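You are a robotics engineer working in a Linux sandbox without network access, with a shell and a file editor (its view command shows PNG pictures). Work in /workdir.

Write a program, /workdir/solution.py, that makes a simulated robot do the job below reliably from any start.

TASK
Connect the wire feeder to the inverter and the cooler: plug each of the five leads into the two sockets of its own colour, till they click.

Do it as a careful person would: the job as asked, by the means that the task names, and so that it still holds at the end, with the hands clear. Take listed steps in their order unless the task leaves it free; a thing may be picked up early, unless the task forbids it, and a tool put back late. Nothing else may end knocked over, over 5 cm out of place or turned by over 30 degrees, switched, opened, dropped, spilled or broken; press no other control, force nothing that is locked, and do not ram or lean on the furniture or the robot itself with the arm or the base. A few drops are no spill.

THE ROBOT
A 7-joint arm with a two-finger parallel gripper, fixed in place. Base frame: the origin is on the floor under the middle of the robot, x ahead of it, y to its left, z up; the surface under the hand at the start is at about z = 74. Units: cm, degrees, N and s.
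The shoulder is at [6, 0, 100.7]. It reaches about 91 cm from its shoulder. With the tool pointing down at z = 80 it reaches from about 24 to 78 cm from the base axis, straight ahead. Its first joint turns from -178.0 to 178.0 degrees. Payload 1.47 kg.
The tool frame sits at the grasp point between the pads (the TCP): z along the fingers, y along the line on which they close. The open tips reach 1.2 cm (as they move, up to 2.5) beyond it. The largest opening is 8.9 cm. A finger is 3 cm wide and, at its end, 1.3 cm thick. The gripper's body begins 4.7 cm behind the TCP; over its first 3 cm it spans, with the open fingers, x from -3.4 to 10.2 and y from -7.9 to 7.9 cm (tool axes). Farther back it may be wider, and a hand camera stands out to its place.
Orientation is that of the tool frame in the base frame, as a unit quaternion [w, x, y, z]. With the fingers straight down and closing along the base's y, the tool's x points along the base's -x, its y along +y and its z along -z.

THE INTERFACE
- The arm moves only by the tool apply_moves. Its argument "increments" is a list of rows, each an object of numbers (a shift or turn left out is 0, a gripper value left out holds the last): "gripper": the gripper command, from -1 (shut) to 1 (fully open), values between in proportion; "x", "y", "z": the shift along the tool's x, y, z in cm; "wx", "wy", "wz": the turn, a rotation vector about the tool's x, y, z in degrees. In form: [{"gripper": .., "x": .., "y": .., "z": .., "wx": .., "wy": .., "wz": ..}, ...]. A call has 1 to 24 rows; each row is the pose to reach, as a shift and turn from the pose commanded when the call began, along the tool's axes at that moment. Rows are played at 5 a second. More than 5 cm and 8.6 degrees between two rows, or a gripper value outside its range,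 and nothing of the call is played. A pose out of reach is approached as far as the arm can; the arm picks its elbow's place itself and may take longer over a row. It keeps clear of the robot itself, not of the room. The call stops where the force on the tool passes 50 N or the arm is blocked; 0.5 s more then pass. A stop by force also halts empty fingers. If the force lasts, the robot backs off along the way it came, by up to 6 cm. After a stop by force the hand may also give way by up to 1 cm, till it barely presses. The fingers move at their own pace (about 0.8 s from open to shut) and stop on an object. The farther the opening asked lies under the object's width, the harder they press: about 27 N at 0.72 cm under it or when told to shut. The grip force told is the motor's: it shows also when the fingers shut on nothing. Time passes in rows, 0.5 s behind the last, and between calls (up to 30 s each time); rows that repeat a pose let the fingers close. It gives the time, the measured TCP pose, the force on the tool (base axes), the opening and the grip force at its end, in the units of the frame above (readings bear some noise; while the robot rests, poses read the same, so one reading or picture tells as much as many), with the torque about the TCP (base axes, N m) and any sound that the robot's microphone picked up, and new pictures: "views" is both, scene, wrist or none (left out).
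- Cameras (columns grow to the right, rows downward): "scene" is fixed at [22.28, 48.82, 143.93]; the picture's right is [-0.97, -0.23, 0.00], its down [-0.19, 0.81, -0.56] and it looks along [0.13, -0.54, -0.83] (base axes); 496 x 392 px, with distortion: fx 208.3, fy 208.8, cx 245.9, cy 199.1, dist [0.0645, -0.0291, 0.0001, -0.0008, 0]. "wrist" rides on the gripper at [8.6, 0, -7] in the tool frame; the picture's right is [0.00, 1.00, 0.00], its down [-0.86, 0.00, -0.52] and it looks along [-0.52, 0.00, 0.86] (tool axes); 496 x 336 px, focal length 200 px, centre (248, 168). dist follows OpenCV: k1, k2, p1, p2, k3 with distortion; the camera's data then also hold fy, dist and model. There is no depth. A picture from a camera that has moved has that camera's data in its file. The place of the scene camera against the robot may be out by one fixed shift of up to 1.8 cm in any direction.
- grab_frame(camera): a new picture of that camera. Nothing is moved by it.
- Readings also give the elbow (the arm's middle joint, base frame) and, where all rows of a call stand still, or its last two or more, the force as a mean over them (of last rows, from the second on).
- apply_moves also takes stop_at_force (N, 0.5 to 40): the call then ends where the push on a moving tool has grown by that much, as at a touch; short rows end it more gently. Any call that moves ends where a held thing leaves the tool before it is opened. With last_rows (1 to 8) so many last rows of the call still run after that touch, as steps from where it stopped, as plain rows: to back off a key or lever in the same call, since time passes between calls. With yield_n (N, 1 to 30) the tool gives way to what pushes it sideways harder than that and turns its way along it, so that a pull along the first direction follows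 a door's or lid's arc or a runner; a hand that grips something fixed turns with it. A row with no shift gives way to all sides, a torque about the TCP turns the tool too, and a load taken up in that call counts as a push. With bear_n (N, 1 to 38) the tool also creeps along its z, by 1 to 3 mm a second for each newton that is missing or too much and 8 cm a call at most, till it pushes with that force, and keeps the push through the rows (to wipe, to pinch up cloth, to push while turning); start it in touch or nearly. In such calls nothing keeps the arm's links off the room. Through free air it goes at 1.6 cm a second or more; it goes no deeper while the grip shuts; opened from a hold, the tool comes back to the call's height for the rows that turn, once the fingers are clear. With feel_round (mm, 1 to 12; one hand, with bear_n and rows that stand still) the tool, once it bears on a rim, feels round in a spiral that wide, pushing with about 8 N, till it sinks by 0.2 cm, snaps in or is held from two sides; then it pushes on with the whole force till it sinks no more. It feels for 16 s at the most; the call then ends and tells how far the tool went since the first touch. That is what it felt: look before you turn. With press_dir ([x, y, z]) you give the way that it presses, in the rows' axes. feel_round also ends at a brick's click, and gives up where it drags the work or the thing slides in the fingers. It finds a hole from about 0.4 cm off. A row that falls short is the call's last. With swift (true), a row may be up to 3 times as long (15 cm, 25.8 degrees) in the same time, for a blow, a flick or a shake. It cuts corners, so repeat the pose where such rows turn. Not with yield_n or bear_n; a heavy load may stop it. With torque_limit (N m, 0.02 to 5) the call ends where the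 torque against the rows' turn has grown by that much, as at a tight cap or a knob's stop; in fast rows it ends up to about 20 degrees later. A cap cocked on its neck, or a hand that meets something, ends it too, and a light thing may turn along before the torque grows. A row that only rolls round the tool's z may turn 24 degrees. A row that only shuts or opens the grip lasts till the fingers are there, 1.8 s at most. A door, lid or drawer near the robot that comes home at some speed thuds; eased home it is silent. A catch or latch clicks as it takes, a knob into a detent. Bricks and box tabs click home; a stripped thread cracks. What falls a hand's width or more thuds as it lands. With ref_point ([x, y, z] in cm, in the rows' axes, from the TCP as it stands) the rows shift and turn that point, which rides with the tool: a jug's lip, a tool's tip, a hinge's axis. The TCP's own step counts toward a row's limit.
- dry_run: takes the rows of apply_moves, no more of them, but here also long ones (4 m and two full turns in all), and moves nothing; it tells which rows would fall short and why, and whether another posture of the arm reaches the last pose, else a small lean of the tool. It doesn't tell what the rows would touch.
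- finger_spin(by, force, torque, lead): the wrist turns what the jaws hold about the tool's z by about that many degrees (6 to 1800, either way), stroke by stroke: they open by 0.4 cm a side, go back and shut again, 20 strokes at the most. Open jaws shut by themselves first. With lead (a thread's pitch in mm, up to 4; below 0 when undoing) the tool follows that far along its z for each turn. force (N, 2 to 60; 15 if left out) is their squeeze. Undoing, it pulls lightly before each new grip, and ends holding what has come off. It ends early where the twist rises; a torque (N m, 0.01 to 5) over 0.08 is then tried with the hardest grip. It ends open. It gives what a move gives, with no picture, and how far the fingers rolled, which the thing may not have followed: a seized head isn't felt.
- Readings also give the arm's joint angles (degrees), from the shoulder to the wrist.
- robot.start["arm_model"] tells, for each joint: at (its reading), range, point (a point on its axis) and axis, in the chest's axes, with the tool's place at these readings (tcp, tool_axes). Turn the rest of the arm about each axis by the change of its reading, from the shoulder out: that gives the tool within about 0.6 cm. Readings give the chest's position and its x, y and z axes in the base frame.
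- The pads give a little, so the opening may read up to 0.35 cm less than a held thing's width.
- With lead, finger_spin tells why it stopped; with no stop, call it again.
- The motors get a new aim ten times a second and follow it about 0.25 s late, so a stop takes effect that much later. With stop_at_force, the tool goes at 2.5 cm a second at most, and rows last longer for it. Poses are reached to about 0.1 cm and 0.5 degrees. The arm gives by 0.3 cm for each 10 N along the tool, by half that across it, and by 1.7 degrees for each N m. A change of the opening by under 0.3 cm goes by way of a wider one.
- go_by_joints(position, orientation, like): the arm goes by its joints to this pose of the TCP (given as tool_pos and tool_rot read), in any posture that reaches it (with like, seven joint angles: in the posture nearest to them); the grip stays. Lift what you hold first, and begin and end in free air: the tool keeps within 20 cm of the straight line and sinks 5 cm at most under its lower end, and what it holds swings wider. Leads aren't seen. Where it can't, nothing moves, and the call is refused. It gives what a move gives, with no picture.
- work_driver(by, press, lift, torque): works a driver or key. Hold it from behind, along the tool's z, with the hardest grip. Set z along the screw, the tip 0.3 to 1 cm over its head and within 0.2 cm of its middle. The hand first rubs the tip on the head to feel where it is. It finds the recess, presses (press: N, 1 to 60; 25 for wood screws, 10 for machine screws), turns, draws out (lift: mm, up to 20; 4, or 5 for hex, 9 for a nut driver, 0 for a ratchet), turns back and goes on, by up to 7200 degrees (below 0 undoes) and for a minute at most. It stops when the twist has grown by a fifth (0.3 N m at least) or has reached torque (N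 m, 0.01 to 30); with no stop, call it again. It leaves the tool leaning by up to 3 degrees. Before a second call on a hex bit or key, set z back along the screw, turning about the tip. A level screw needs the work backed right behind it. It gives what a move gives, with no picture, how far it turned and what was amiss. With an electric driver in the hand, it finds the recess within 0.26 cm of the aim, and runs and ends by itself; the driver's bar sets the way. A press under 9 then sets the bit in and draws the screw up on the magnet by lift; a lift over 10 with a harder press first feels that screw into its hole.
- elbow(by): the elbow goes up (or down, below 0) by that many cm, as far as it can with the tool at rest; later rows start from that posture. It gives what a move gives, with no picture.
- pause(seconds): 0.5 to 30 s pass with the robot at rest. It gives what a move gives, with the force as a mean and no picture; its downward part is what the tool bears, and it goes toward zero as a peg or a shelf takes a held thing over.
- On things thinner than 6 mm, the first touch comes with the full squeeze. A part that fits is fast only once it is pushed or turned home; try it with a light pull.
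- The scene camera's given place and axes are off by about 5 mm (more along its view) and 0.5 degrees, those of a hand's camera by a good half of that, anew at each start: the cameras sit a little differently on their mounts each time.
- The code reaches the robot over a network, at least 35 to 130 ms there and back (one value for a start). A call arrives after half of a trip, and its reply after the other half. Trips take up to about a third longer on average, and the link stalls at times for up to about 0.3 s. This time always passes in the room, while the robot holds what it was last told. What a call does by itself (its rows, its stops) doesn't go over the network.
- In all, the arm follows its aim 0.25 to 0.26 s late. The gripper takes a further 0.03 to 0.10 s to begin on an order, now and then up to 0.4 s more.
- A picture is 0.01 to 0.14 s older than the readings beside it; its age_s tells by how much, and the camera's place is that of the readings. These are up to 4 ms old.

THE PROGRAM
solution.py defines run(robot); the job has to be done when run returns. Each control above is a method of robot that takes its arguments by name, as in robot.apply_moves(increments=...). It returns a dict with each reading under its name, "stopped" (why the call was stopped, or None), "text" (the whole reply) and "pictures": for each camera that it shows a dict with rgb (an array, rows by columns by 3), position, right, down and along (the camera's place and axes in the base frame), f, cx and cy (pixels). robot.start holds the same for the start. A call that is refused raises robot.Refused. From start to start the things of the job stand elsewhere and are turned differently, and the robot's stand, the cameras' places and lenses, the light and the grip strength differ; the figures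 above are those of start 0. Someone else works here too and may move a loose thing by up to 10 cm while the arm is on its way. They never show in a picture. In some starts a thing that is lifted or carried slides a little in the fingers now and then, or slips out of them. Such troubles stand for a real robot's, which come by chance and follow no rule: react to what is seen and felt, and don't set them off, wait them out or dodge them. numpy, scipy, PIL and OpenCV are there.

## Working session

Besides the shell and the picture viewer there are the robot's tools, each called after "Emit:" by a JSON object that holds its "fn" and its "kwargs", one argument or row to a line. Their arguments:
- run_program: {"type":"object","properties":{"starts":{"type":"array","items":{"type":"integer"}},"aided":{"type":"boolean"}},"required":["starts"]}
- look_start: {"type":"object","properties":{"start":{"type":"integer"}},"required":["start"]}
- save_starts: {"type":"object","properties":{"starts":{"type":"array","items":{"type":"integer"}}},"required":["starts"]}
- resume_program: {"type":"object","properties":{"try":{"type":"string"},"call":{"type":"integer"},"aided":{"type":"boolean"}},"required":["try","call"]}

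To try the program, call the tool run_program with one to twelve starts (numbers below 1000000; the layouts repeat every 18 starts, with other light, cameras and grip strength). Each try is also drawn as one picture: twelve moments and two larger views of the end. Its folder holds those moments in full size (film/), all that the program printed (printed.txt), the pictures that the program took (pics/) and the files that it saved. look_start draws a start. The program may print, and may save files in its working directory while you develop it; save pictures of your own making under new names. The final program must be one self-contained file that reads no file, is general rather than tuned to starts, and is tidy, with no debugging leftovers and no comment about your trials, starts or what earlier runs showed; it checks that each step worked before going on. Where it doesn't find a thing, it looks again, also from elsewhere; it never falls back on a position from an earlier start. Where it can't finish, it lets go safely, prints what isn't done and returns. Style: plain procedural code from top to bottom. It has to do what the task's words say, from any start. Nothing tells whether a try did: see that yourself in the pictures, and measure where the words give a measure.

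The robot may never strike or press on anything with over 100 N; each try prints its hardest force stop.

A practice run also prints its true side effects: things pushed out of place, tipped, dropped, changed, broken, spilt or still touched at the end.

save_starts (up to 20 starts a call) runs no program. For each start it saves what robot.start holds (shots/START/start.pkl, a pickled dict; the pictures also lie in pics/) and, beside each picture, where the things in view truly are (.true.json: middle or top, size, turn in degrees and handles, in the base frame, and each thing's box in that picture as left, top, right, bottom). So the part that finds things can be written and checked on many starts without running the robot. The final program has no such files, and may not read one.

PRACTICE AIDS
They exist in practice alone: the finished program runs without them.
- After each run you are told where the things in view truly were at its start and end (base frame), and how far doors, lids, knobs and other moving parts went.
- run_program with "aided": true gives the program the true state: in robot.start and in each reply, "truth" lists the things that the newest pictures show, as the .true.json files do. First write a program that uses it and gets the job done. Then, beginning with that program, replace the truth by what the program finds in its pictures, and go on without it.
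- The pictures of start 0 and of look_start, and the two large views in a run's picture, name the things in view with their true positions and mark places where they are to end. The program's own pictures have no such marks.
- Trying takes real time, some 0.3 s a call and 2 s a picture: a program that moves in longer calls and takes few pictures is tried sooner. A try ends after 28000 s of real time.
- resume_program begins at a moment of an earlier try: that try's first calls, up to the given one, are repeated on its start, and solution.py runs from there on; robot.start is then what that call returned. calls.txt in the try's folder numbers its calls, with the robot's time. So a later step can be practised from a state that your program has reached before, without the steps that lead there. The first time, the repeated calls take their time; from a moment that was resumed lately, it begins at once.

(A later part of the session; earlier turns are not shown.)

Emit:
{"fn": "run_program", "kwargs": {
  "starts": [342,343,344,345,346,347,348,349,350,351,352,353]
}}

```text
start 342: the program ran to its end; ended at 1278 s after 772 calls; force stops 0; side effects: none; picture: runs/029_start342/film.png
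truly, at the start (base frame, cm): yellow control lead middle [14.1, 37.2, 74.5]; yellow plug middle [23.0, 45.3, 74.9], turned -62.0 degrees; yellow plug middle [25.8, 40.0, 74.9], turned -62.0 degrees; black power lead middle [26.9, 27.0, 74.6]; black plug middle [35.4, 35.4, 75.1], turned -60.0 degrees; black plug middle [38.4, 30.2, 75.1], turned -60.0 degrees; red water hose middle [40.6, 23.8, 74.5]; red plug middle [50.1, 31.1, 74.8], turned -67.0 degrees; red plug middle [52.5, 25.6, 74.8], turned -66.0 degrees; green gas hose middle [49.8, 3.9, 74.5]; green plug middle [54.7, 14.8, 74.8], turned -38.0 degrees; green plug middle [59.4, 11.1, 74.8], turned -38.0 degrees; blue water hose middle [57.0, -0.7, 74.5]; blue plug middle [64.7, 8.5, 74.8], turned -55.0 degrees; blue plug middle [68.2, 3.6, 74.8], turned -55.0 degrees
truly, at the end (base frame, cm): yellow control lead middle [35.1, 37.3, 78.2]; yellow plug middle [35.6, 51.9, 79.0], turned -45.0 degrees; yellow plug middle [49.7, 37.7, 79.0], turned -46.0 degrees; black power lead middle [31.3, 41.2, 77.6]; black plug middle [31.8, 55.7, 79.0], turned -43.0 degrees; black plug middle [45.8, 41.6, 79.0], turned -47.0 degrees; red water hose middle [59.2, 12.7, 77.5]; red plug middle [61.4, 26.0, 79.0], turned -44.0 degrees; red plug middle [72.5, 14.9, 79.0], turned -46.0 degrees; green gas hose middle [39.0, 33.4, 77.9]; green plug middle [39.6, 47.9, 79.0], turned -42.0 degrees; green plug middle [53.5, 33.9, 79.0], turned -48.0 degrees; blue water hose middle [55.2, 16.5, 77.9]; blue plug middle [57.6, 29.9, 79.0], turned -43.0 degrees; blue plug middle [68.6, 18.9, 79.0], turned -47.0 degrees
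All ten plugs clicked in.

start 343: the program ran to its end; ended at 1647 s after 931 calls; force stops 0; side effects: none; picture: runs/029_start343/film.png
truly, at the start (base frame, cm): yellow control lead middle [35.9, 32.9, 74.4]; yellow plug middle [42.6, 38.6, 74.9], turned -32.0 degrees; yellow plug middle [47.7, 35.4, 74.9], turned -33.0 degrees; black power lead middle [34.5, 18.3, 74.8]; black plug middle [36.2, 30.0, 75.1], turned -24.0 degrees; black plug middle [42.1, 27.9, 75.1], turned -25.0 degrees; red water hose middle [36.5, 14.6, 74.6]; red plug middle [44.5, 22.9, 75.0], turned -57.0 degrees; red plug middle [46.4, 20.8, 74.8], turned -45.0 degrees; green gas hose middle [50.2, 13.0, 74.5]; green plug middle [54.8, 24.0, 74.8], turned -37.0 degrees; green plug middle [58.8, 21.3, 74.8], turned -33.0 degrees; blue water hose middle [57.1, 4.7, 74.5]; blue plug middle [65.6, 13.2, 74.8], turned -60.0 degrees; blue plug middle [68.6, 8.0, 74.8], turned -59.0 degrees
truly, at the end (base frame, cm): yellow control lead middle [38.3, 35.8, 76.8]; yellow plug middle [39.1, 48.3, 79.0], turned -45.0 degrees; yellow plug middle [53.2, 34.2, 79.0], turned -46.0 degrees; black power lead middle [34.7, 37.8, 77.8]; black plug middle [35.3, 52.2, 79.0], turned -44.0 degrees; black plug middle [49.3, 38.1, 79.0], turned -48.0 degrees; red water hose middle [62.6, 9.2, 77.7]; red plug middle [65.0, 22.5, 79.0], turned -44.0 degrees; red plug middle [76.1, 11.4, 79.0], turned -45.0 degrees; green gas hose middle [42.6, 29.8, 78.2]; green plug middle [43.1, 44.4, 79.0], turned -43.0 degrees; green plug middle [57.1, 30.3, 79.0], turned -46.0 degrees; blue water hose middle [58.8, 13.0, 77.5]; blue plug middle [61.1, 26.4, 78.9], turned -44.0 degrees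; blue plug middle [72.2, 15.3, 79.0], turned -46.0 degrees; brass tip holder middle [8.9, 48.5, 76.5], turned -45.0 degrees
All ten plugs clicked in.

start 344: the program ran to its end; ended at 1814 s after 1092 calls; force stops 0; side effects: none; picture: runs/029_start344/film.png
truly, at the start (base frame, cm): yellow control lead middle [33.8, -0.4, 74.5]; yellow plug middle [45.8, 0.6, 74.9], turned -100.0 degrees; yellow plug middle [44.8, -5.3, 74.9], turned -100.0 degrees; black power lead middle [43.4, -12.7, 74.6]; black plug middle [52.8, -5.0, 75.1], turned -65.0 degrees; black plug middle [55.1, -10.6, 75.1], turned -64.0 degrees; red water hose middle [34.7, -16.6, 74.8]; red plug middle [46.2, -18.6, 75.0], turned -114.0 degrees; red plug middle [44.9, -22.5, 74.9], turned -106.0 degrees; green gas hose middle [41.3, -26.5, 74.5]; green plug middle [53.3, -27.8, 74.8], turned -110.0 degrees; green plug middle [51.1, -33.4, 74.8], turned -111.0 degrees; blue water hose middle [40.9, -44.1, 74.5]; blue plug middle [52.7, -41.9, 74.8], turned -94.0 degrees; blue plug middle [52.3, -47.9, 74.8], turned -94.0 degrees
truly, at the end (base frame, cm): yellow control lead middle [46.2, -3.8, 78.6]; yellow plug middle [56.8, 6.4, 79.0], turned -89.0 degrees; yellow plug middle [56.8, -13.5, 79.0], turned -92.0 degrees; black power lead middle [46.2, 2.0, 77.6]; black plug middle [56.8, 11.9, 79.0], turned -88.0 degrees; black plug middle [56.8, -7.9, 78.9], turned -92.0 degrees; red water hose middle [45.8, -38.0, 77.3]; red plug middle [56.8, -30.1, 78.9], turned -89.0 degrees; red plug middle [56.8, -45.7, 78.9], turned -91.0 degrees; green gas hose middle [50.4, -8.6, 81.0]; green plug middle [56.8, 1.0, 78.9], turned -91.0 degrees; green plug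 middle [56.8, -18.9, 78.9], turned -93.0 degrees; blue water hose middle [45.7, -32.3, 77.7]; blue plug middle [56.8, -24.6, 79.0], turned -89.0 degrees; blue plug middle [56.8, -40.2, 78.9], turned -91.0 degrees; brass tip holder middle [35.6, 28.0, 76.5], turned -90.0 degrees
Going on after a setback: the hand can't get at it.
Going on after a setback: no grip: the fingers stopped 0.9 cm short and 3.3 cm apart.
Going on after a setback: no grip: the fingers stopped 1.6 cm short and 2.8 cm apart.
A plug couldn't be pressed again: no grip: the fingers stopped 0.4 cm short and 3.3 cm apart.
All ten plugs clicked in.

start 345: the program ran to its end; ended at 2780 s after 1624 calls; force stops 0; side effects: none; picture: runs/029_start345/film.png
truly, at the start (base frame, cm): yellow control lead middle [42.1, 10.9, 74.5]; yellow plug middle [53.6, 14.5, 74.9], turned -87.0 degrees; yellow plug middle [53.9, 8.5, 74.9], turned -87.0 degrees; black power lead middle [45.1, 2.0, 74.6]; black plug middle [57.0, 1.9, 75.1], turned -105.0 degrees; black plug middle [55.5, -3.9, 75.1], turned -105.0 degrees; red water hose middle [42.9, -13.7, 74.5]; red plug middle [54.8, -12.2, 74.8], turned -97.0 degrees; red plug middle [54.1, -18.2, 74.8], turned -97.0 degrees; green gas hose middle [40.4, -34.8, 74.8]; green plug middle [48.1, -25.6, 74.8], turned -53.0 degrees; green plug middle [50.9, -29.5, 74.9], turned -50.0 degrees; blue water hose middle [45.0, -34.3, 75.3]; blue plug middle [54.1, -41.6, 75.0], turned -141.0 degrees; blue plug middle [52.4, -43.2, 74.9], turned -128.0 degrees
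truly, at the end (base frame, cm): yellow control lead middle [56.3, 1.6, 77.8]; yellow plug middle [66.9, 11.5, 79.0], turned -90.0 degrees; yellow plug middle [66.8, -8.5, 79.0], turned -91.0 degrees; black power lead middle [56.3, 6.9, 77.6]; black plug middle [66.8, 16.9, 79.0], turned -88.0 degrees; black plug middle [66.8, -3.0, 79.0], turned -92.0 degrees; red water hose middle [55.7, -32.8, 77.9]; red plug middle [66.8, -25.1, 79.0], turned -89.0 degrees; red plug middle [66.8, -40.7, 79.0], turned -91.0 degrees; green gas hose middle [56.2, -4.1, 78.2]; green plug middle [66.8, 5.9, 79.0], turned -88.0 degrees; green plug middle [66.8, -14.0, 79.0], turned -91.0 degrees; blue water hose middle [55.7, -27.4, 77.7]; blue plug middle [66.8, -35.2, 78.9], turned 89.0 degrees; blue plug middle [66.8, -19.6, 78.9], turned 91.0 degrees; brass tip holder middle [45.6, 33.0, 76.5], turned -90.0 degrees
Going on after a setback: it isn't there at a closer look.
Going on after a setback: no grip: the fingers stopped 3.1 cm short and 2.9 cm apart.
Going on after a setback: no grip: the fingers stopped 3.1 cm short and 1.9 cm apart.
All ten plugs clicked in.

start 346: the program ran to its end; ended at 1290 s after 765 calls; force stops 0; side effects: none; picture: runs/029_start346/film.png
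truly, at the start (base frame, cm): yellow control lead middle [33.2, 9.5, 74.5]; yellow plug middle [44.2, 5.4, 74.9], turned -123.0 degrees; yellow plug middle [42.8, 3.1, 74.9], turned -111.0 degrees; black power lead middle [38.0, -3.7, 74.6]; black plug middle [49.4, -7.5, 75.1], turned -122.0 degrees; black plug middle [46.1, -12.5, 75.1], turned -123.0 degrees; red water hose middle [41.4, -25.4, 74.5]; red plug middle [51.3, -18.7, 74.8], turned -71.0 degrees; red plug middle [53.3, -24.4, 74.8], turned -71.0 degrees; green gas hose middle [31.7, -36.5, 74.5]; green plug middle [43.7, -36.7, 74.8], turned -105.0 degrees; green plug middle [42.1, -42.4, 74.8], turned -105.0 degrees; blue water hose middle [39.1, -42.6, 74.8]; blue plug middle [50.4, -46.1, 74.8], turned -120.0 degrees; blue plug middle [47.4, -51.3, 74.8], turned -120.0 degrees
truly, at the end (base frame, cm): yellow control lead middle [46.2, -8.7, 78.3]; yellow plug middle [56.8, 1.5, 79.0], turned -89.0 degrees; yellow plug middle [56.8, -18.5, 79.0], turned -90.0 degrees; black power lead middle [46.2, -3.0, 77.6]; black plug middle [56.8, 6.9, 79.0], turned -88.0 degrees; black plug middle [56.8, -12.9, 79.0], turned -92.0 degrees; red water hose middle [45.7, -42.9, 77.7]; red plug middle [56.8, -35.1, 79.0], turned -88.0 degrees; red plug middle [56.8, -50.7, 79.0], turned -92.0 degrees; green gas hose middle [46.2, -14.1, 78.2]; green plug middle [56.8, -4.1, 79.0], turned -88.0 degrees; green plug middle [56.8, -23.9, 79.0], turned -92.0 degrees; blue water hose middle [45.7, -37.2, 78.0]; blue plug middle [56.8, -29.6, 78.9], turned -88.0 degrees; blue plug middle [56.8, -45.2, 79.0], turned -92.0 degrees
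All ten plugs clicked in.

start 347: the program ran to its end; ended at 1381 s after 842 calls; force stops 0; side effects: none; picture: runs/029_start347/film.png
truly, at the start (base frame, cm): yellow control lead middle [27.4, 38.6, 74.5]; yellow plug middle [30.7, 50.2, 74.9], turned -30.0 degrees; yellow plug middle [35.9, 47.1, 74.9], turned -30.0 degrees; black power lead middle [30.6, 22.1, 74.6]; black plug middle [39.7, 29.9, 75.1], turned -64.0 degrees; black plug middle [42.3, 24.5, 75.1], turned -64.0 degrees; red water hose middle [50.8, 7.9, 74.5]; red plug middle [52.9, 19.7, 74.8], turned -25.0 degrees; red plug middle [58.3, 17.2, 74.8], turned -25.0 degrees; green gas hose middle [60.6, -1.3, 74.5]; green plug middle [62.8, 10.5, 74.8], turned -25.0 degrees; green plug middle [68.3, 8.0, 74.8], turned -25.0 degrees; blue water hose middle [57.1, -10.3, 74.7]; blue plug middle [62.1, 0.6, 74.9], turned -38.0 degrees; blue plug middle [66.7, -3.0, 74.8], turned -39.0 degrees
truly, at the end (base frame, cm): yellow control lead middle [42.3, 30.1, 78.3]; yellow plug middle [42.7, 44.8, 79.0], turned -44.0 degrees; yellow plug middle [56.8, 30.7, 79.0], turned -45.0 degrees; black power lead middle [38.4, 34.1, 77.6]; black plug middle [38.8, 48.6, 79.0], turned -43.0 degrees; black plug middle [52.8, 34.6, 79.0], turned -47.0 degrees; red water hose middle [66.2, 5.6, 77.5]; red plug middle [68.5, 19.0, 78.9], turned -44.0 degrees; red plug middle [79.6, 7.9, 79.0], turned -46.0 degrees; green gas hose middle [46.1, 26.4, 78.1]; green plug middle [46.6, 40.9, 79.0], turned -44.0 degrees; green plug middle [60.6, 26.8, 79.0], turned -46.0 degrees; blue water hose middle [62.2, 9.5, 77.9]; blue plug middle [64.6, 22.8, 79.0], turned -43.0 degrees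; blue plug middle [75.6, 11.8, 79.0], turned -48.0 degrees
Going on after a setback: it slipped out of the fingers.
All ten plugs clicked in.

start 348: the program ran to its end; ended at 1534 s after 845 calls; force stops 0; side effects: none; picture: runs/029_start348/film.png
truly, at the start (base frame, cm): yellow control lead middle [20.6, 50.9, 74.5]; yellow plug middle [31.0, 56.8, 74.9], turned -75.0 degrees; yellow plug middle [32.6, 51.0, 74.9], turned -75.0 degrees; black power lead middle [27.8, 28.3, 74.6]; black plug middle [32.7, 39.2, 75.1], turned -39.0 degrees; black plug middle [37.4, 35.4, 75.1], turned -39.0 degrees; red water hose middle [40.5, 30.0, 74.5]; red plug middle [44.2, 41.4, 74.8], turned -32.0 degrees; red plug middle [49.3, 38.2, 74.8], turned -32.0 degrees; green gas hose middle [47.9, 20.3, 74.5]; green plug middle [58.2, 26.5, 74.8], turned -73.0 degrees; green plug middle [59.9, 20.8, 74.8], turned -73.0 degrees; blue water hose middle [56.4, 3.1, 74.5]; blue plug middle [61.2, 14.1, 74.8], turned -38.0 degrees; blue plug middle [66.0, 10.4, 74.8], turned -38.0 degrees
truly, at the end (base frame, cm): yellow control lead middle [35.2, 44.5, 77.3]; yellow plug middle [35.6, 58.9, 79.0], turned -44.0 degrees; yellow plug middle [49.7, 44.8, 78.9], turned -47.0 degrees; black power lead middle [31.2, 48.3, 77.7]; black plug middle [31.7, 62.7, 79.0], turned -42.0 degrees; black plug middle [45.7, 48.7, 79.0], turned -48.0 degrees; red water hose middle [59.1, 19.8, 77.8]; red plug middle [61.4, 33.1, 79.0], turned -45.0 degrees; red plug middle [72.5, 22.0, 79.0], turned -46.0 degrees; green gas hose middle [39.1, 40.4, 78.2]; green plug middle [39.5, 55.0, 79.0], turned -43.0 degrees; green plug middle [53.6, 40.9, 79.0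], turned -46.0 degrees; blue water hose middle [55.3, 23.6, 77.5]; blue plug middle [57.6, 36.9, 79.0], turned -43.0 degrees; blue plug middle [68.6, 25.9, 79.0], turned -46.0 degrees
All ten plugs clicked in.

start 349: the program ran to its end; ended at 1950 s after 1161 calls; force stops 0; side effects: none; picture: runs/029_start349/film.png
truly, at the start (base frame, cm): yellow control lead middle [19.1, 37.5, 74.5]; yellow plug middle [27.0, 46.5, 74.9], turned -56.0 degrees; yellow plug middle [30.4, 41.6, 74.9], turned -56.0 degrees; black power lead middle [30.3, 35.0, 74.6]; black plug middle [40.8, 40.7, 75.1], turned -76.0 degrees; black plug middle [42.3, 34.9, 75.1], turned -76.0 degrees; red water hose middle [45.3, 18.2, 74.7]; red plug middle [51.0, 28.9, 74.8], turned -43.0 degrees; red plug middle [55.7, 24.1, 74.9], turned -45.0 degrees; green gas hose middle [46.9, 14.2, 74.7]; green plug middle [58.6, 16.2, 74.9], turned -95.0 degrees; green plug middle [58.5, 11.0, 74.8], turned -92.0 degrees; blue water hose middle [67.5, -2.4, 74.5]; blue plug middle [72.1, 8.7, 74.8], turned -37.0 degrees; blue plug middle [76.9, 5.1, 74.8], turned -37.0 degrees
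truly, at the end (base frame, cm): yellow control lead middle [38.7, 33.8, 77.7]; yellow plug middle [39.1, 48.3, 79.0], turned -44.0 degrees; yellow plug middle [53.3, 34.2, 78.9], turned -45.0 degrees; black power lead middle [34.9, 37.6, 77.6]; black plug middle [35.3, 52.1, 79.0], turned -43.0 degrees; black plug middle [49.3, 38.1, 79.0], turned -46.0 degrees; red water hose middle [62.6, 9.2, 77.8]; red plug middle [64.9, 22.5, 79.0], turned -45.0 degrees; red plug middle [76.0, 11.4, 78.9], turned -47.0 degrees; green gas hose middle [42.6, 29.8, 78.2]; green plug middle [43.1, 44.4, 79.0], turned -43.0 degrees; green plug middle [57.1, 30.3, 79.0], turned -46.0 degrees; blue water hose middle [58.8, 13.1, 77.4]; blue plug middle [61.1, 26.4, 78.9], turned -44.0 degrees; blue plug middle [72.1, 15.3, 79.0], turned -47.0 degrees; brass tip holder middle [8.9, 48.5, 76.5], turned -45.0 degrees
Going on after a setback: it slipped out of the fingers.
Going on after a setback: no grip: the fingers stopped 1.5 cm short and 2.8 cm apart.
All ten plugs clicked in.

start 350: the program ran to its end; ended at 1934 s after 1046 calls; force stops 0; side effects: none; picture: runs/029_start350/film.png
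truly, at the start (base frame, cm): yellow control lead middle [29.6, 40.6, 74.5]; yellow plug middle [30.0, 52.6, 74.9], turned -16.0 degrees; yellow plug middle [35.7, 50.9, 74.9], turned -16.0 degrees; black power lead middle [34.8, 32.9, 74.6]; black plug middle [37.6, 44.5, 75.1], turned -28.0 degrees; black plug middle [42.9, 41.7, 75.1], turned -28.0 degrees; red water hose middle [38.9, 21.6, 74.8]; red plug middle [44.0, 32.4, 74.9], turned -39.0 degrees; red plug middle [48.2, 28.9, 74.9], turned -37.0 degrees; green gas hose middle [47.2, 22.7, 74.5]; green plug middle [56.7, 29.9, 74.8], turned -68.0 degrees; green plug middle [59.1, 24.4, 74.8], turned -68.0 degrees; blue water hose middle [49.8, 5.2, 74.5]; blue plug middle [57.0, 14.8, 74.8], turned -52.0 degrees; blue plug middle [60.8, 10.1, 74.8], turned -51.0 degrees
truly, at the end (base frame, cm): yellow control lead middle [35.1, 44.5, 77.5]; yellow plug middle [35.6, 58.9, 79.0], turned -43.0 degrees; yellow plug middle [49.7, 44.8, 79.0], turned -46.0 degrees; black power lead middle [31.2, 48.2, 79.0]; black plug middle [45.7, 48.7, 79.0], turned 133.0 degrees; black plug middle [31.7, 62.8, 79.0], turned 136.0 degrees; red water hose middle [59.1, 19.7, 77.9]; red plug middle [61.4, 33.1, 79.0], turned -44.0 degrees; red plug middle [72.5, 22.0, 79.0], turned -47.0 degrees; green gas hose middle [39.0, 40.5, 77.9]; green plug middle [39.5, 55.0, 79.0], turned -43.0 degrees; green plug middle [53.5, 41.0, 79.0], turned -48.0 degrees; blue water hose middle [55.3, 23.6, 77.5]; blue plug middle [57.6, 37.0, 79.0], turned -43.0 degrees; blue plug middle [68.6, 25.9, 79.0], turned -46.0 degrees
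Going on after a setback: the hand can't get at it.
Going on after a setback: the hand can't get at it.
All ten plugs clicked in.

start 351: the program ran to its end; ended at 1592 s after 942 calls; force stops 0; side effects: none; picture: runs/029_start351/film.png
truly, at the start (base frame, cm): yellow control lead middle [32.8, 6.4, 74.5]; yellow plug middle [45.1, 5.9, 74.9], turned -105.0 degrees; yellow plug middle [42.6, -0.2, 75.0], turned -109.0 degrees; black power lead middle [42.2, 2.3, 75.5]; black plug middle [54.0, 0.8, 75.2], turned -111.0 degrees; black plug middle [52.3, -3.9, 75.4], turned -106.0 degrees; red water hose middle [42.3, -16.0, 74.5]; red plug middle [52.9, -10.8, 74.8], turned -79.0 degrees; red plug middle [54.4, -16.6, 74.8], turned -79.0 degrees; green gas hose middle [36.1, -25.0, 74.7]; green plug middle [46.3, -30.1, 74.9], turned 72.0 degrees; green plug middle [44.2, -32.5, 75.1], turned 38.0 degrees; blue water hose middle [36.1, -44.0, 74.5]; blue plug middle [47.0, -39.1, 74.8], turned -80.0 degrees; blue plug middle [48.0, -45.0, 74.8], turned -80.0 degrees
truly, at the end (base frame, cm): yellow control lead middle [46.3, 1.6, 77.8]; yellow plug middle [56.8, 11.5, 78.9], turned -89.0 degrees; yellow plug middle [56.8, -8.5, 79.0], turned -91.0 degrees; black power lead middle [46.2, 7.0, 77.6]; black plug middle [56.8, 16.9, 79.0], turned -88.0 degrees; black plug middle [56.8, -2.9, 79.0], turned -93.0 degrees; red water hose middle [45.8, -32.8, 77.5]; red plug middle [56.8, -25.0, 79.0], turned -90.0 degrees; red plug middle [56.8, -40.7, 78.9], turned -91.0 degrees; green gas hose middle [46.2, -4.1, 78.6]; green plug middle [56.8, -14.0, 79.0], turned 89.0 degrees; green plug middle [56.8, 5.9, 79.0], turned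 92.0 degrees; blue water hose middle [45.7, -27.4, 77.9]; blue plug middle [56.8, -19.6, 79.0], turned -88.0 degrees; blue plug middle [56.8, -35.2, 79.0], turned -92.0 degrees; brass tip holder middle [35.6, 33.0, 76.5], turned -90.0 degrees
Going on after a setback: it slipped out of the fingers.
All ten plugs clicked in.

start 352: the program ran to its end; ended at 2654 s after 1604 calls; force stops 0; side effects: none; picture: runs/029_start352/film.png
truly, at the start (base frame, cm): yellow control lead middle [8.5, 57.6, 74.5]; yellow plug middle [16.5, 66.6, 74.9], turned -56.0 degrees; yellow plug middle [19.9, 61.6, 74.9], turned -56.0 degrees; black power lead middle [17.6, 38.9, 74.6]; black plug middle [28.0, 44.8, 75.1], turned -75.0 degrees; black plug middle [29.6, 39.0, 75.1], turned -75.0 degrees; red water hose middle [36.4, 21.4, 74.8]; red plug middle [36.1, 33.2, 74.9], turned -13.0 degrees; red plug middle [40.4, 32.5, 74.9], turned -6.0 degrees; green gas hose middle [43.0, 23.7, 74.5]; green plug middle [53.6, 29.4, 74.8], turned -75.0 degrees; green plug middle [55.0, 23.6, 74.8], turned -77.0 degrees; blue water hose middle [47.6, 3.6, 74.5]; blue plug middle [52.9, 14.4, 74.8], turned -40.0 degrees; blue plug middle [57.5, 10.5, 74.8], turned -40.0 degrees
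truly, at the end (base frame, cm): yellow control lead middle [28.1, 44.5, 77.3]; yellow plug middle [28.5, 58.9, 79.0], turned -44.0 degrees; yellow plug middle [42.6, 44.8, 79.0], turned -46.0 degrees; black power lead middle [24.2, 48.3, 77.7]; black plug middle [24.7, 62.8, 79.0], turned -43.0 degrees; black plug middle [38.7, 48.7, 79.0], turned -47.0 degrees; red water hose middle [52.0, 19.8, 78.4]; red plug middle [65.4, 22.0, 79.0], turned 134.0 degrees; red plug middle [54.3, 33.1, 79.0], turned 135.0 degrees; green gas hose middle [32.0, 40.4, 78.2]; green plug middle [32.5, 55.0, 79.0], turned -43.0 degrees; green plug middle [46.5, 40.9, 79.0], turned -46.0 degrees; blue water hose middle [48.2, 23.6, 77.6]; blue plug middle [50.5, 37.0, 79.0], turned -44.0 degrees; blue plug middle [61.5, 25.9, 79.0], turned -46.0 degrees
Going on after a setback: it doesn't click.
Going on after a setback: no grip: the fingers stopped 0.5 cm short and 0.2 cm apart.
Going on after a setback: the hand can't get at it.
Going on after a setback: the hand can't get at it.
Going on after a setback: the hand can't get at it.
All ten plugs clicked in.

start 353: the program ran to its end; ended at 1473 s after 835 calls; force stops 0; side effects: none; picture: runs/029_start353/film.png
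truly, at the start (base frame, cm): yellow control lead middle [12.9, 41.7, 74.5]; yellow plug middle [19.5, 51.8, 74.9], turned -48.0 degrees; yellow plug middle [23.5, 47.4, 74.9], turned -47.0 degrees; black power lead middle [31.3, 35.0, 74.6]; black plug middle [38.3, 44.6, 75.1], turned -50.0 degrees; black plug middle [42.1, 40.0, 75.1], turned -50.0 degrees; red water hose middle [34.7, 17.5, 74.5]; red plug middle [39.8, 28.3, 74.8], turned -40.0 degrees; red plug middle [44.4, 24.5, 74.8], turned -40.0 degrees; green gas hose middle [52.0, 13.9, 74.5]; green plug middle [56.4, 25.0, 74.8], turned -36.0 degrees; green plug middle [61.3, 21.5, 74.8], turned -36.0 degrees; blue water hose middle [59.4, 5.4, 74.5]; blue plug middle [64.2, 16.4, 74.8], turned -38.0 degrees; blue plug middle [68.9, 12.7, 74.8], turned -38.0 degrees
truly, at the end (base frame, cm): yellow control lead middle [31.7, 40.7, 78.1]; yellow plug middle [32.1, 55.4, 79.0], turned -45.0 degrees; yellow plug middle [46.2, 41.3, 79.0], turned -45.0 degrees; black power lead middle [27.7, 44.7, 77.6]; black plug middle [28.2, 59.2, 79.0], turned -42.0 degrees; black plug middle [42.2, 45.2, 79.0], turned -48.0 degrees; red water hose middle [55.5, 16.3, 77.8]; red plug middle [57.9, 29.6, 79.0], turned -45.0 degrees; red plug middle [68.9, 18.5, 79.0], turned -47.0 degrees; green gas hose middle [35.5, 36.9, 77.8]; green plug middle [36.0, 51.4, 79.0], turned -42.0 degrees; green plug middle [50.0, 37.4, 79.0], turned -47.0 degrees; blue water hose middle [51.6, 20.2, 77.6]; blue plug middle [54.0, 33.5, 79.0], turned -44.0 degrees; blue plug middle [65.0, 22.4, 79.0], turned -47.0 degrees
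All ten plugs clicked in.
```

```bash
cd /workdir; ls runs/029_start344/film | tail -4; ls runs/029_start344/pics | tail -12; head -c 600 runs/029_start344/calls.txt; echo; tail -3 runs/029_start344/calls.txt | cut -c1-300
```

```text
08_1035s.png
09_1285s.png
10_1503s.png
11_1814s.png
887_wrist.json
887_wrist.png
893_wrist.json
893_wrist.png
923_wrist.json
923_wrist.png
949_wrist.json
949_wrist.png
971_wrist.json
971_wrist.png
996_wrist.json
996_wrist.png
1 2.7 s apply_moves
2 8.9 s go_by_joints
3 10.7 s apply_moves
4 11.5 s apply_moves
5 11.8 s dry_run
6 13.4 s apply_moves
7 14.2 s apply_moves
8 14.4 s dry_run
9 15.8 s apply_moves
10 16.6 s apply_moves
11 17.4 s dry_run
12 18.7 s apply_moves
13 19.5 s apply_moves
14 19.7 s dry_run
15 22.1 s apply_moves
16 23.6 s apply_moves
17 23.8 s dry_run
18 26.6 s apply_moves
19 27.4 s apply_moves
20 27.6 s dry_run
21 29.9 s apply_moves
22 30.7 s apply_moves
23 30.9 s dry_run
24 33.3 s apply_moves
25 35.2 s go_by_joints
26 37.6 s apply_moves
27 38.4 s apply_moves
28 38.6 s dry_run
29 40.3 s apply_moves
30 
1090 1810.4 s apply_moves
1091 1811.2 s apply_moves
1092 1813.5 s apply_moves
```

View /workdir/runs/029_start344/film.png

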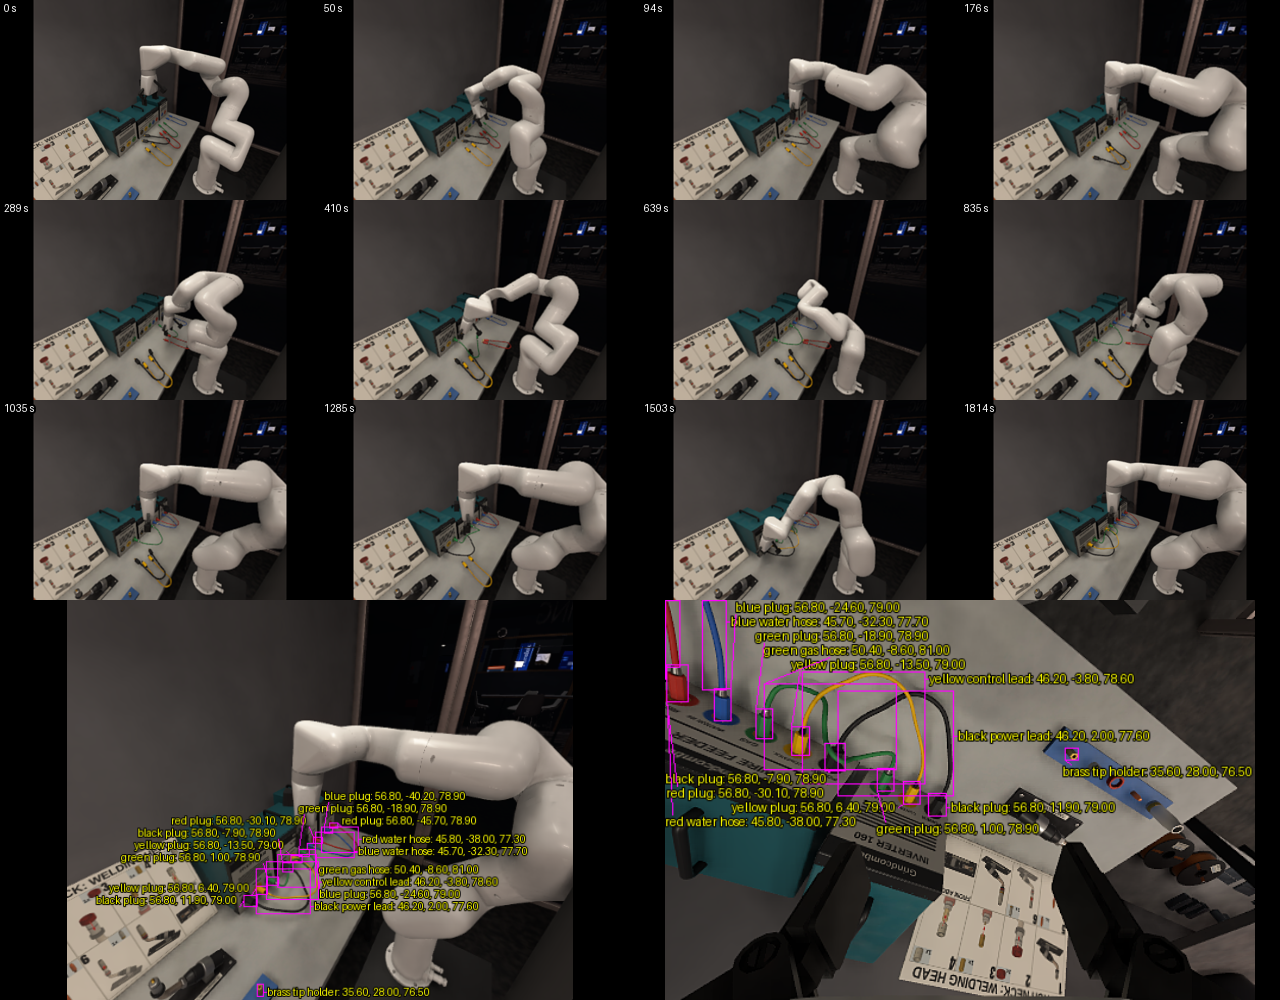

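Emit:
{"fn": "run_program", "kwargs": {
  "starts": [354,355,356,357,358,359]
}}

```text
start 354: the program ran to its end; ended at 1599 s after 925 calls; force stops 0; side effects: none; picture: runs/030_start354/film.png
truly, at the start (base frame, cm): yellow control lead middle [44.9, 12.0, 74.5]; yellow plug middle [56.4, 15.4, 74.9], turned -88.0 degrees; yellow plug middle [56.6, 9.4, 74.9], turned -88.0 degrees; black power lead middle [51.1, -1.0, 74.6]; black plug middle [62.9, 1.4, 75.1], turned -93.0 degrees; black plug middle [62.5, -4.6, 75.1], turned -93.0 degrees; red water hose middle [48.6, -14.6, 74.5]; red plug middle [59.1, -8.9, 74.8], turned -76.0 degrees; red plug middle [60.6, -14.7, 74.8], turned -76.0 degrees; green gas hose middle [48.8, -32.9, 74.5]; green plug middle [59.4, -27.2, 74.8], turned -76.0 degrees; green plug middle [60.8, -33.1, 74.8], turned -76.0 degrees; blue water hose middle [42.5, -43.8, 74.5]; blue plug middle [54.0, -40.3, 74.8], turned -88.0 degrees; blue plug middle [54.2, -46.3, 74.8], turned -88.0 degrees
truly, at the end (base frame, cm): yellow control lead middle [56.2, 1.5, 78.5]; yellow plug middle [66.9, 11.5, 79.0], turned -90.0 degrees; yellow plug middle [66.8, -8.5, 79.0], turned -91.0 degrees; black power lead middle [56.2, 7.1, 77.7]; black plug middle [66.8, 16.9, 79.0], turned -88.0 degrees; black plug middle [66.8, -2.9, 79.0], turned -93.0 degrees; red water hose middle [55.8, -32.8, 77.5]; red plug middle [66.8, -25.1, 79.0], turned -89.0 degrees; red plug middle [66.8, -40.7, 78.9], turned -92.0 degrees; green gas hose middle [56.2, -3.9, 78.1]; green plug middle [66.8, 5.9, 79.0], turned -88.0 degrees; green plug middle [66.8, -13.9, 79.0], turned -93.0 degrees; blue water hose middle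 [55.7, -27.3, 77.9]; blue plug middle [66.8, -19.6, 79.0], turned -88.0 degrees; blue plug middle [66.8, -35.2, 79.0], turned -93.0 degrees
All ten plugs clicked in.

start 355: the program ran to its end; ended at 1384 s after 812 calls; force stops 0; side effects: none; picture: runs/030_start355/film.png
truly, at the start (base frame, cm): yellow control lead middle [49.5, 24.5, 74.5]; yellow plug middle [61.5, 23.7, 74.9], turned -108.0 degrees; yellow plug middle [59.6, 18.0, 74.9], turned -108.0 degrees; black power lead middle [42.2, 4.3, 74.6]; black plug middle [53.2, -0.2, 75.1], turned -127.0 degrees; black plug middle [49.6, -5.0, 75.1], turned -127.0 degrees; red water hose middle [51.3, -12.6, 74.5]; red plug middle [63.2, -11.6, 74.8], turned -100.0 degrees; red plug middle [62.2, -17.6, 74.8], turned -100.0 degrees; green gas hose middle [41.6, -22.2, 74.5]; green plug middle [53.3, -25.0, 74.8], turned -118.0 degrees; green plug middle [50.5, -30.3, 74.8], turned -118.0 degrees; blue water hose middle [49.2, -37.1, 74.5]; blue plug middle [61.2, -37.6, 74.8], turned -107.0 degrees; blue plug middle [59.5, -43.4, 74.8], turned -107.0 degrees
truly, at the end (base frame, cm): yellow control lead middle [56.2, 1.4, 78.3]; yellow plug middle [66.8, 11.5, 79.0], turned -90.0 degrees; yellow plug middle [66.8, -8.5, 79.0], turned -91.0 degrees; black power lead middle [56.3, 6.9, 77.6]; black plug middle [66.8, 16.9, 79.0], turned -88.0 degrees; black plug middle [66.8, -2.9, 79.0], turned -92.0 degrees; red water hose middle [55.8, -32.9, 77.5]; red plug middle [66.8, -25.0, 79.0], turned -90.0 degrees; red plug middle [66.8, -40.7, 79.0], turned -91.0 degrees; green gas hose middle [56.2, -4.0, 78.1]; green plug middle [66.8, 5.9, 79.0], turned -88.0 degrees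; green plug middle [66.8, -14.0, 79.0], turned -92.0 degrees; blue water hose middle [55.7, -27.4, 77.9]; blue plug middle [66.8, -19.6, 79.0], turned -88.0 degrees; blue plug middle [66.8, -35.2, 79.0], turned -92.0 degrees; brass tip holder middle [45.6, 33.0, 76.5], turned -90.0 degrees
All ten plugs clicked in.

start 356: the program ran to its end; ended at 1502 s after 874 calls; force stops 0; side effects: none; picture: runs/030_start356/film.png
truly, at the start (base frame, cm): yellow control lead middle [33.5, 30.3, 74.5]; yellow plug middle [36.5, 41.8, 74.9], turned -28.0 degrees; yellow plug middle [41.8, 39.0, 74.9], turned -28.0 degrees; black power lead middle [37.8, 16.1, 75.0]; black plug middle [37.7, 27.6, 75.1], turned -15.0 degrees; black plug middle [41.7, 27.4, 75.2], turned -6.0 degrees; red water hose middle [42.3, 12.7, 74.5]; red plug middle [51.6, 20.1, 74.8], turned -65.0 degrees; red plug middle [53.4, 16.3, 74.8], turned -57.0 degrees; green gas hose middle [46.0, 4.9, 74.5]; green plug middle [55.9, 11.7, 74.8], turned -70.0 degrees; green plug middle [58.0, 6.0, 74.8], turned -70.0 degrees; blue water hose middle [64.4, -7.6, 74.5]; blue plug middle [68.1, 3.8, 74.8], turned -32.0 degrees; blue plug middle [73.2, 0.6, 74.8], turned -32.0 degrees
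truly, at the end (base frame, cm): yellow control lead middle [42.2, 30.5, 77.3]; yellow plug middle [42.7, 44.8, 79.0], turned -44.0 degrees; yellow plug middle [56.8, 30.7, 79.0], turned -46.0 degrees; black power lead middle [38.4, 34.1, 77.8]; black plug middle [38.8, 48.6, 79.0], turned -43.0 degrees; black plug middle [52.8, 34.6, 79.0], turned -47.0 degrees; red water hose middle [66.2, 5.7, 77.5]; red plug middle [68.5, 19.0, 79.0], turned -45.0 degrees; red plug middle [79.6, 7.9, 78.9], turned -46.0 degrees; green gas hose middle [46.1, 26.3, 78.4]; green plug middle [46.6, 40.9, 79.0], turned -43.0 degrees; green plug middle [60.6, 26.8, 79.0], turned -47.0 degrees; blue water hose middle [62.3, 9.5, 77.9]; blue plug middle [64.6, 22.8, 79.0], turned -43.0 degrees; blue plug middle [75.7, 11.8, 79.0], turned -46.0 degrees
All ten plugs clicked in.

start 357: the program ran to its end; ended at 1951 s after 1240 calls; force stops 0; side effects: none; picture: runs/030_start357/film.png
truly, at the start (base frame, cm): yellow control lead middle [35.5, 28.5, 74.5]; yellow plug middle [47.6, 28.2, 74.9], turned -106.0 degrees; yellow plug middle [45.9, 22.4, 74.9], turned -106.0 degrees; black power lead middle [34.7, 5.8, 74.6]; black plug middle [44.5, 12.7, 75.1], turned -70.0 degrees; black plug middle [46.6, 7.1, 75.1], turned -69.0 degrees; red water hose middle [36.7, -8.0, 74.5]; red plug middle [45.5, 0.2, 74.8], turned -62.0 degrees; red plug middle [48.4, -5.1, 74.8], turned -62.0 degrees; green gas hose middle [42.0, -19.2, 74.5]; green plug middle [53.9, -18.3, 74.8], turned -100.0 degrees; green plug middle [52.9, -24.2, 74.8], turned -100.0 degrees; blue water hose middle [37.5, -26.8, 74.5]; blue plug middle [49.2, -29.2, 74.8], turned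 -116.0 degrees; blue plug middle [46.6, -34.6, 74.8], turned -116.0 degrees
truly, at the end (base frame, cm): yellow control lead middle [46.2, 11.5, 78.3]; yellow plug middle [56.9, 21.5, 79.0], turned -90.0 degrees; yellow plug middle [56.8, 1.5, 79.0], turned -91.0 degrees; black power lead middle [46.3, 17.0, 77.5]; black plug middle [56.8, 26.9, 79.0], turned -88.0 degrees; black plug middle [56.8, 7.1, 79.0], turned -92.0 degrees; red water hose middle [45.7, -22.9, 77.6]; red plug middle [56.7, -15.1, 79.0], turned -88.0 degrees; red plug middle [56.8, -30.7, 79.0], turned -91.0 degrees; green gas hose middle [46.2, 6.0, 78.0]; green plug middle [56.8, 15.9, 79.0], turned -88.0 degrees; green plug middle [56.8, -4.0, 79.0], turned -91.0 degrees; blue water hose middle [45.8, -17.4, 77.6]; blue plug middle [56.8, -9.6, 79.0], turned -89.0 degrees; blue plug middle [56.8, -25.2, 79.0], turned -92.0 degrees
Going on after a setback: it slipped out of the fingers.
Going on after a setback: it slipped out of the fingers.
Going on after a setback: the hand can't get at it.
Going on after a setback: the hand can't get at it.
Going on after a setback: the hand can't get at it.
All ten plugs clicked in.

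start 358: the program ran to its end; ended at 1748 s after 1059 calls; force stops 0; side effects: none; picture: runs/030_start358/film.png
truly, at the start (base frame, cm): yellow control lead middle [37.8, 18.9, 74.5]; yellow plug middle [48.2, 25.0, 74.9], turned -74.0 degrees; yellow plug middle [49.9, 19.2, 74.9], turned -74.0 degrees; black power lead middle [30.0, 0.4, 74.9]; black plug middle [38.2, 7.8, 75.4], turned 142.0 degrees; black plug middle [40.3, 4.9, 75.2], turned 104.0 degrees; red water hose middle [34.7, -9.3, 74.5]; red plug middle [46.4, -8.4, 74.8], turned -101.0 degrees; red plug middle [45.9, -13.7, 74.8], turned -97.0 degrees; green gas hose middle [42.2, -19.2, 74.5]; green plug middle [53.4, -23.3, 74.8], turned -125.0 degrees; green plug middle [50.0, -28.3, 74.8], turned -125.0 degrees; blue water hose middle [38.2, -42.9, 74.4]; blue plug middle [47.2, -34.9, 74.8], turned -63.0 degrees; blue plug middle [49.9, -40.2, 74.8], turned -63.0 degrees
truly, at the end (base frame, cm): yellow control lead middle [46.2, 6.5, 78.7]; yellow plug middle [56.9, 16.5, 79.0], turned -90.0 degrees; yellow plug middle [56.8, -3.5, 79.0], turned -91.0 degrees; black power lead middle [46.2, 11.9, 78.2]; black plug middle [56.8, 2.1, 79.0], turned 88.0 degrees; black plug middle [56.8, 21.9, 79.0], turned 92.0 degrees; red water hose middle [45.7, -27.8, 77.8]; red plug middle [56.8, -20.1, 79.0], turned -89.0 degrees; red plug middle [56.8, -35.7, 79.0], turned -92.0 degrees; green gas hose middle [46.1, 1.2, 78.5]; green plug middle [56.8, 10.9, 79.0], turned -88.0 degrees; green plug middle [56.8, -8.9, 79.0], turned -93.0 degrees; blue water hose middle [45.8, -22.4, 77.6]; blue plug middle [56.8, -14.6, 79.0], turned -89.0 degrees; blue plug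 middle [56.8, -30.2, 79.0], turned -91.0 degrees; brass tip holder middle [35.6, 38.0, 76.5], turned -90.0 degrees
Going on after a setback: no grip: the fingers stopped 0.5 cm short and 0.0 cm apart.
All ten plugs clicked in.

start 359: the program ran to its end; ended at 1989 s after 1204 calls; force stops 0; side effects: none; picture: runs/030_start359/film.png
truly, at the start (base frame, cm): yellow control lead middle [33.2, 26.3, 74.5]; yellow plug middle [44.8, 23.2, 74.9], turned -120.0 degrees; yellow plug middle [41.8, 18.0, 74.9], turned -119.0 degrees; black power lead middle [32.1, 6.5, 74.9]; black plug middle [41.6, 12.2, 75.4], turned 130.0 degrees; black plug middle [43.3, 8.7, 75.2], turned 93.0 degrees; red water hose middle [37.2, -2.5, 74.5]; red plug middle [49.3, -2.3, 74.8], turned -104.0 degrees; red plug middle [47.8, -8.0, 74.8], turned -103.0 degrees; green gas hose middle [41.0, -15.8, 74.5]; green plug middle [53.0, -16.0, 74.8], turned -105.0 degrees; green plug middle [51.5, -21.8, 74.8], turned -105.0 degrees; blue water hose middle [29.8, -37.1, 74.5]; blue plug middle [39.7, -30.4, 74.8], turned -70.0 degrees; blue plug middle [41.7, -36.0, 74.8], turned -70.0 degrees
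truly, at the end (base frame, cm): yellow control lead middle [46.2, 6.5, 78.2]; yellow plug middle [56.9, 16.5, 79.0], turned -90.0 degrees; yellow plug middle [56.8, -3.5, 79.0], turned -90.0 degrees; black power lead middle [46.2, 11.9, 78.3]; black plug middle [56.8, 2.1, 79.0], turned 88.0 degrees; black plug middle [56.8, 21.9, 79.0], turned 92.0 degrees; red water hose middle [45.8, -27.6, 77.4]; red plug middle [56.8, -20.0, 78.9], turned -90.0 degrees; red plug middle [56.8, -35.7, 78.9], turned -91.0 degrees; green gas hose middle [46.2, 1.0, 78.7]; green plug middle [56.8, 10.9, 79.0], turned -89.0 degrees; green plug middle [56.8, -9.0, 79.0], turned -91.0 degrees; blue water hose middle [45.7, -22.4, 77.6]; blue plug middle [56.8, -14.6, 78.9], turned -89.0 degrees; blue plug middle [56.8, -30.2, 78.9], turned -91.0 degrees; brass tip holder middle [35.6, 38.0, 76.5], turned -90.0 degrees
Going on after a setback: it slipped out of the fingers.
Going on after a setback: it slipped out of the fingers.
Going on after a setback: no grip: the fingers stopped 3.3 cm short and 2.8 cm apart.
All ten plugs clicked in.
```

```bash
cd /workdir; cmp solution.py final_029.py && echo same; cmp solution.py runs/030_start359/solution.py && echo same_as_run; for k in "slipped" "no grip" "doesn't click" "can't get at" "come out" "All ten"; do echo "$k: $(cat runs/029_start*/printed.txt runs/030_start*/printed.txt | grep -c "$k") in $(grep -l "$k" runs/029_start*/printed.txt runs/030_start*/printed.txt | wc -l) tries"; done
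```

```text
same
same_as_run
slipped: 7 in 5 tries
no grip: 9 in 6 tries
doesn't click: 1 in 1 tries
can't get at: 9 in 4 tries
come out: 0 in 0 tries
All ten: 18 in 18 tries
```

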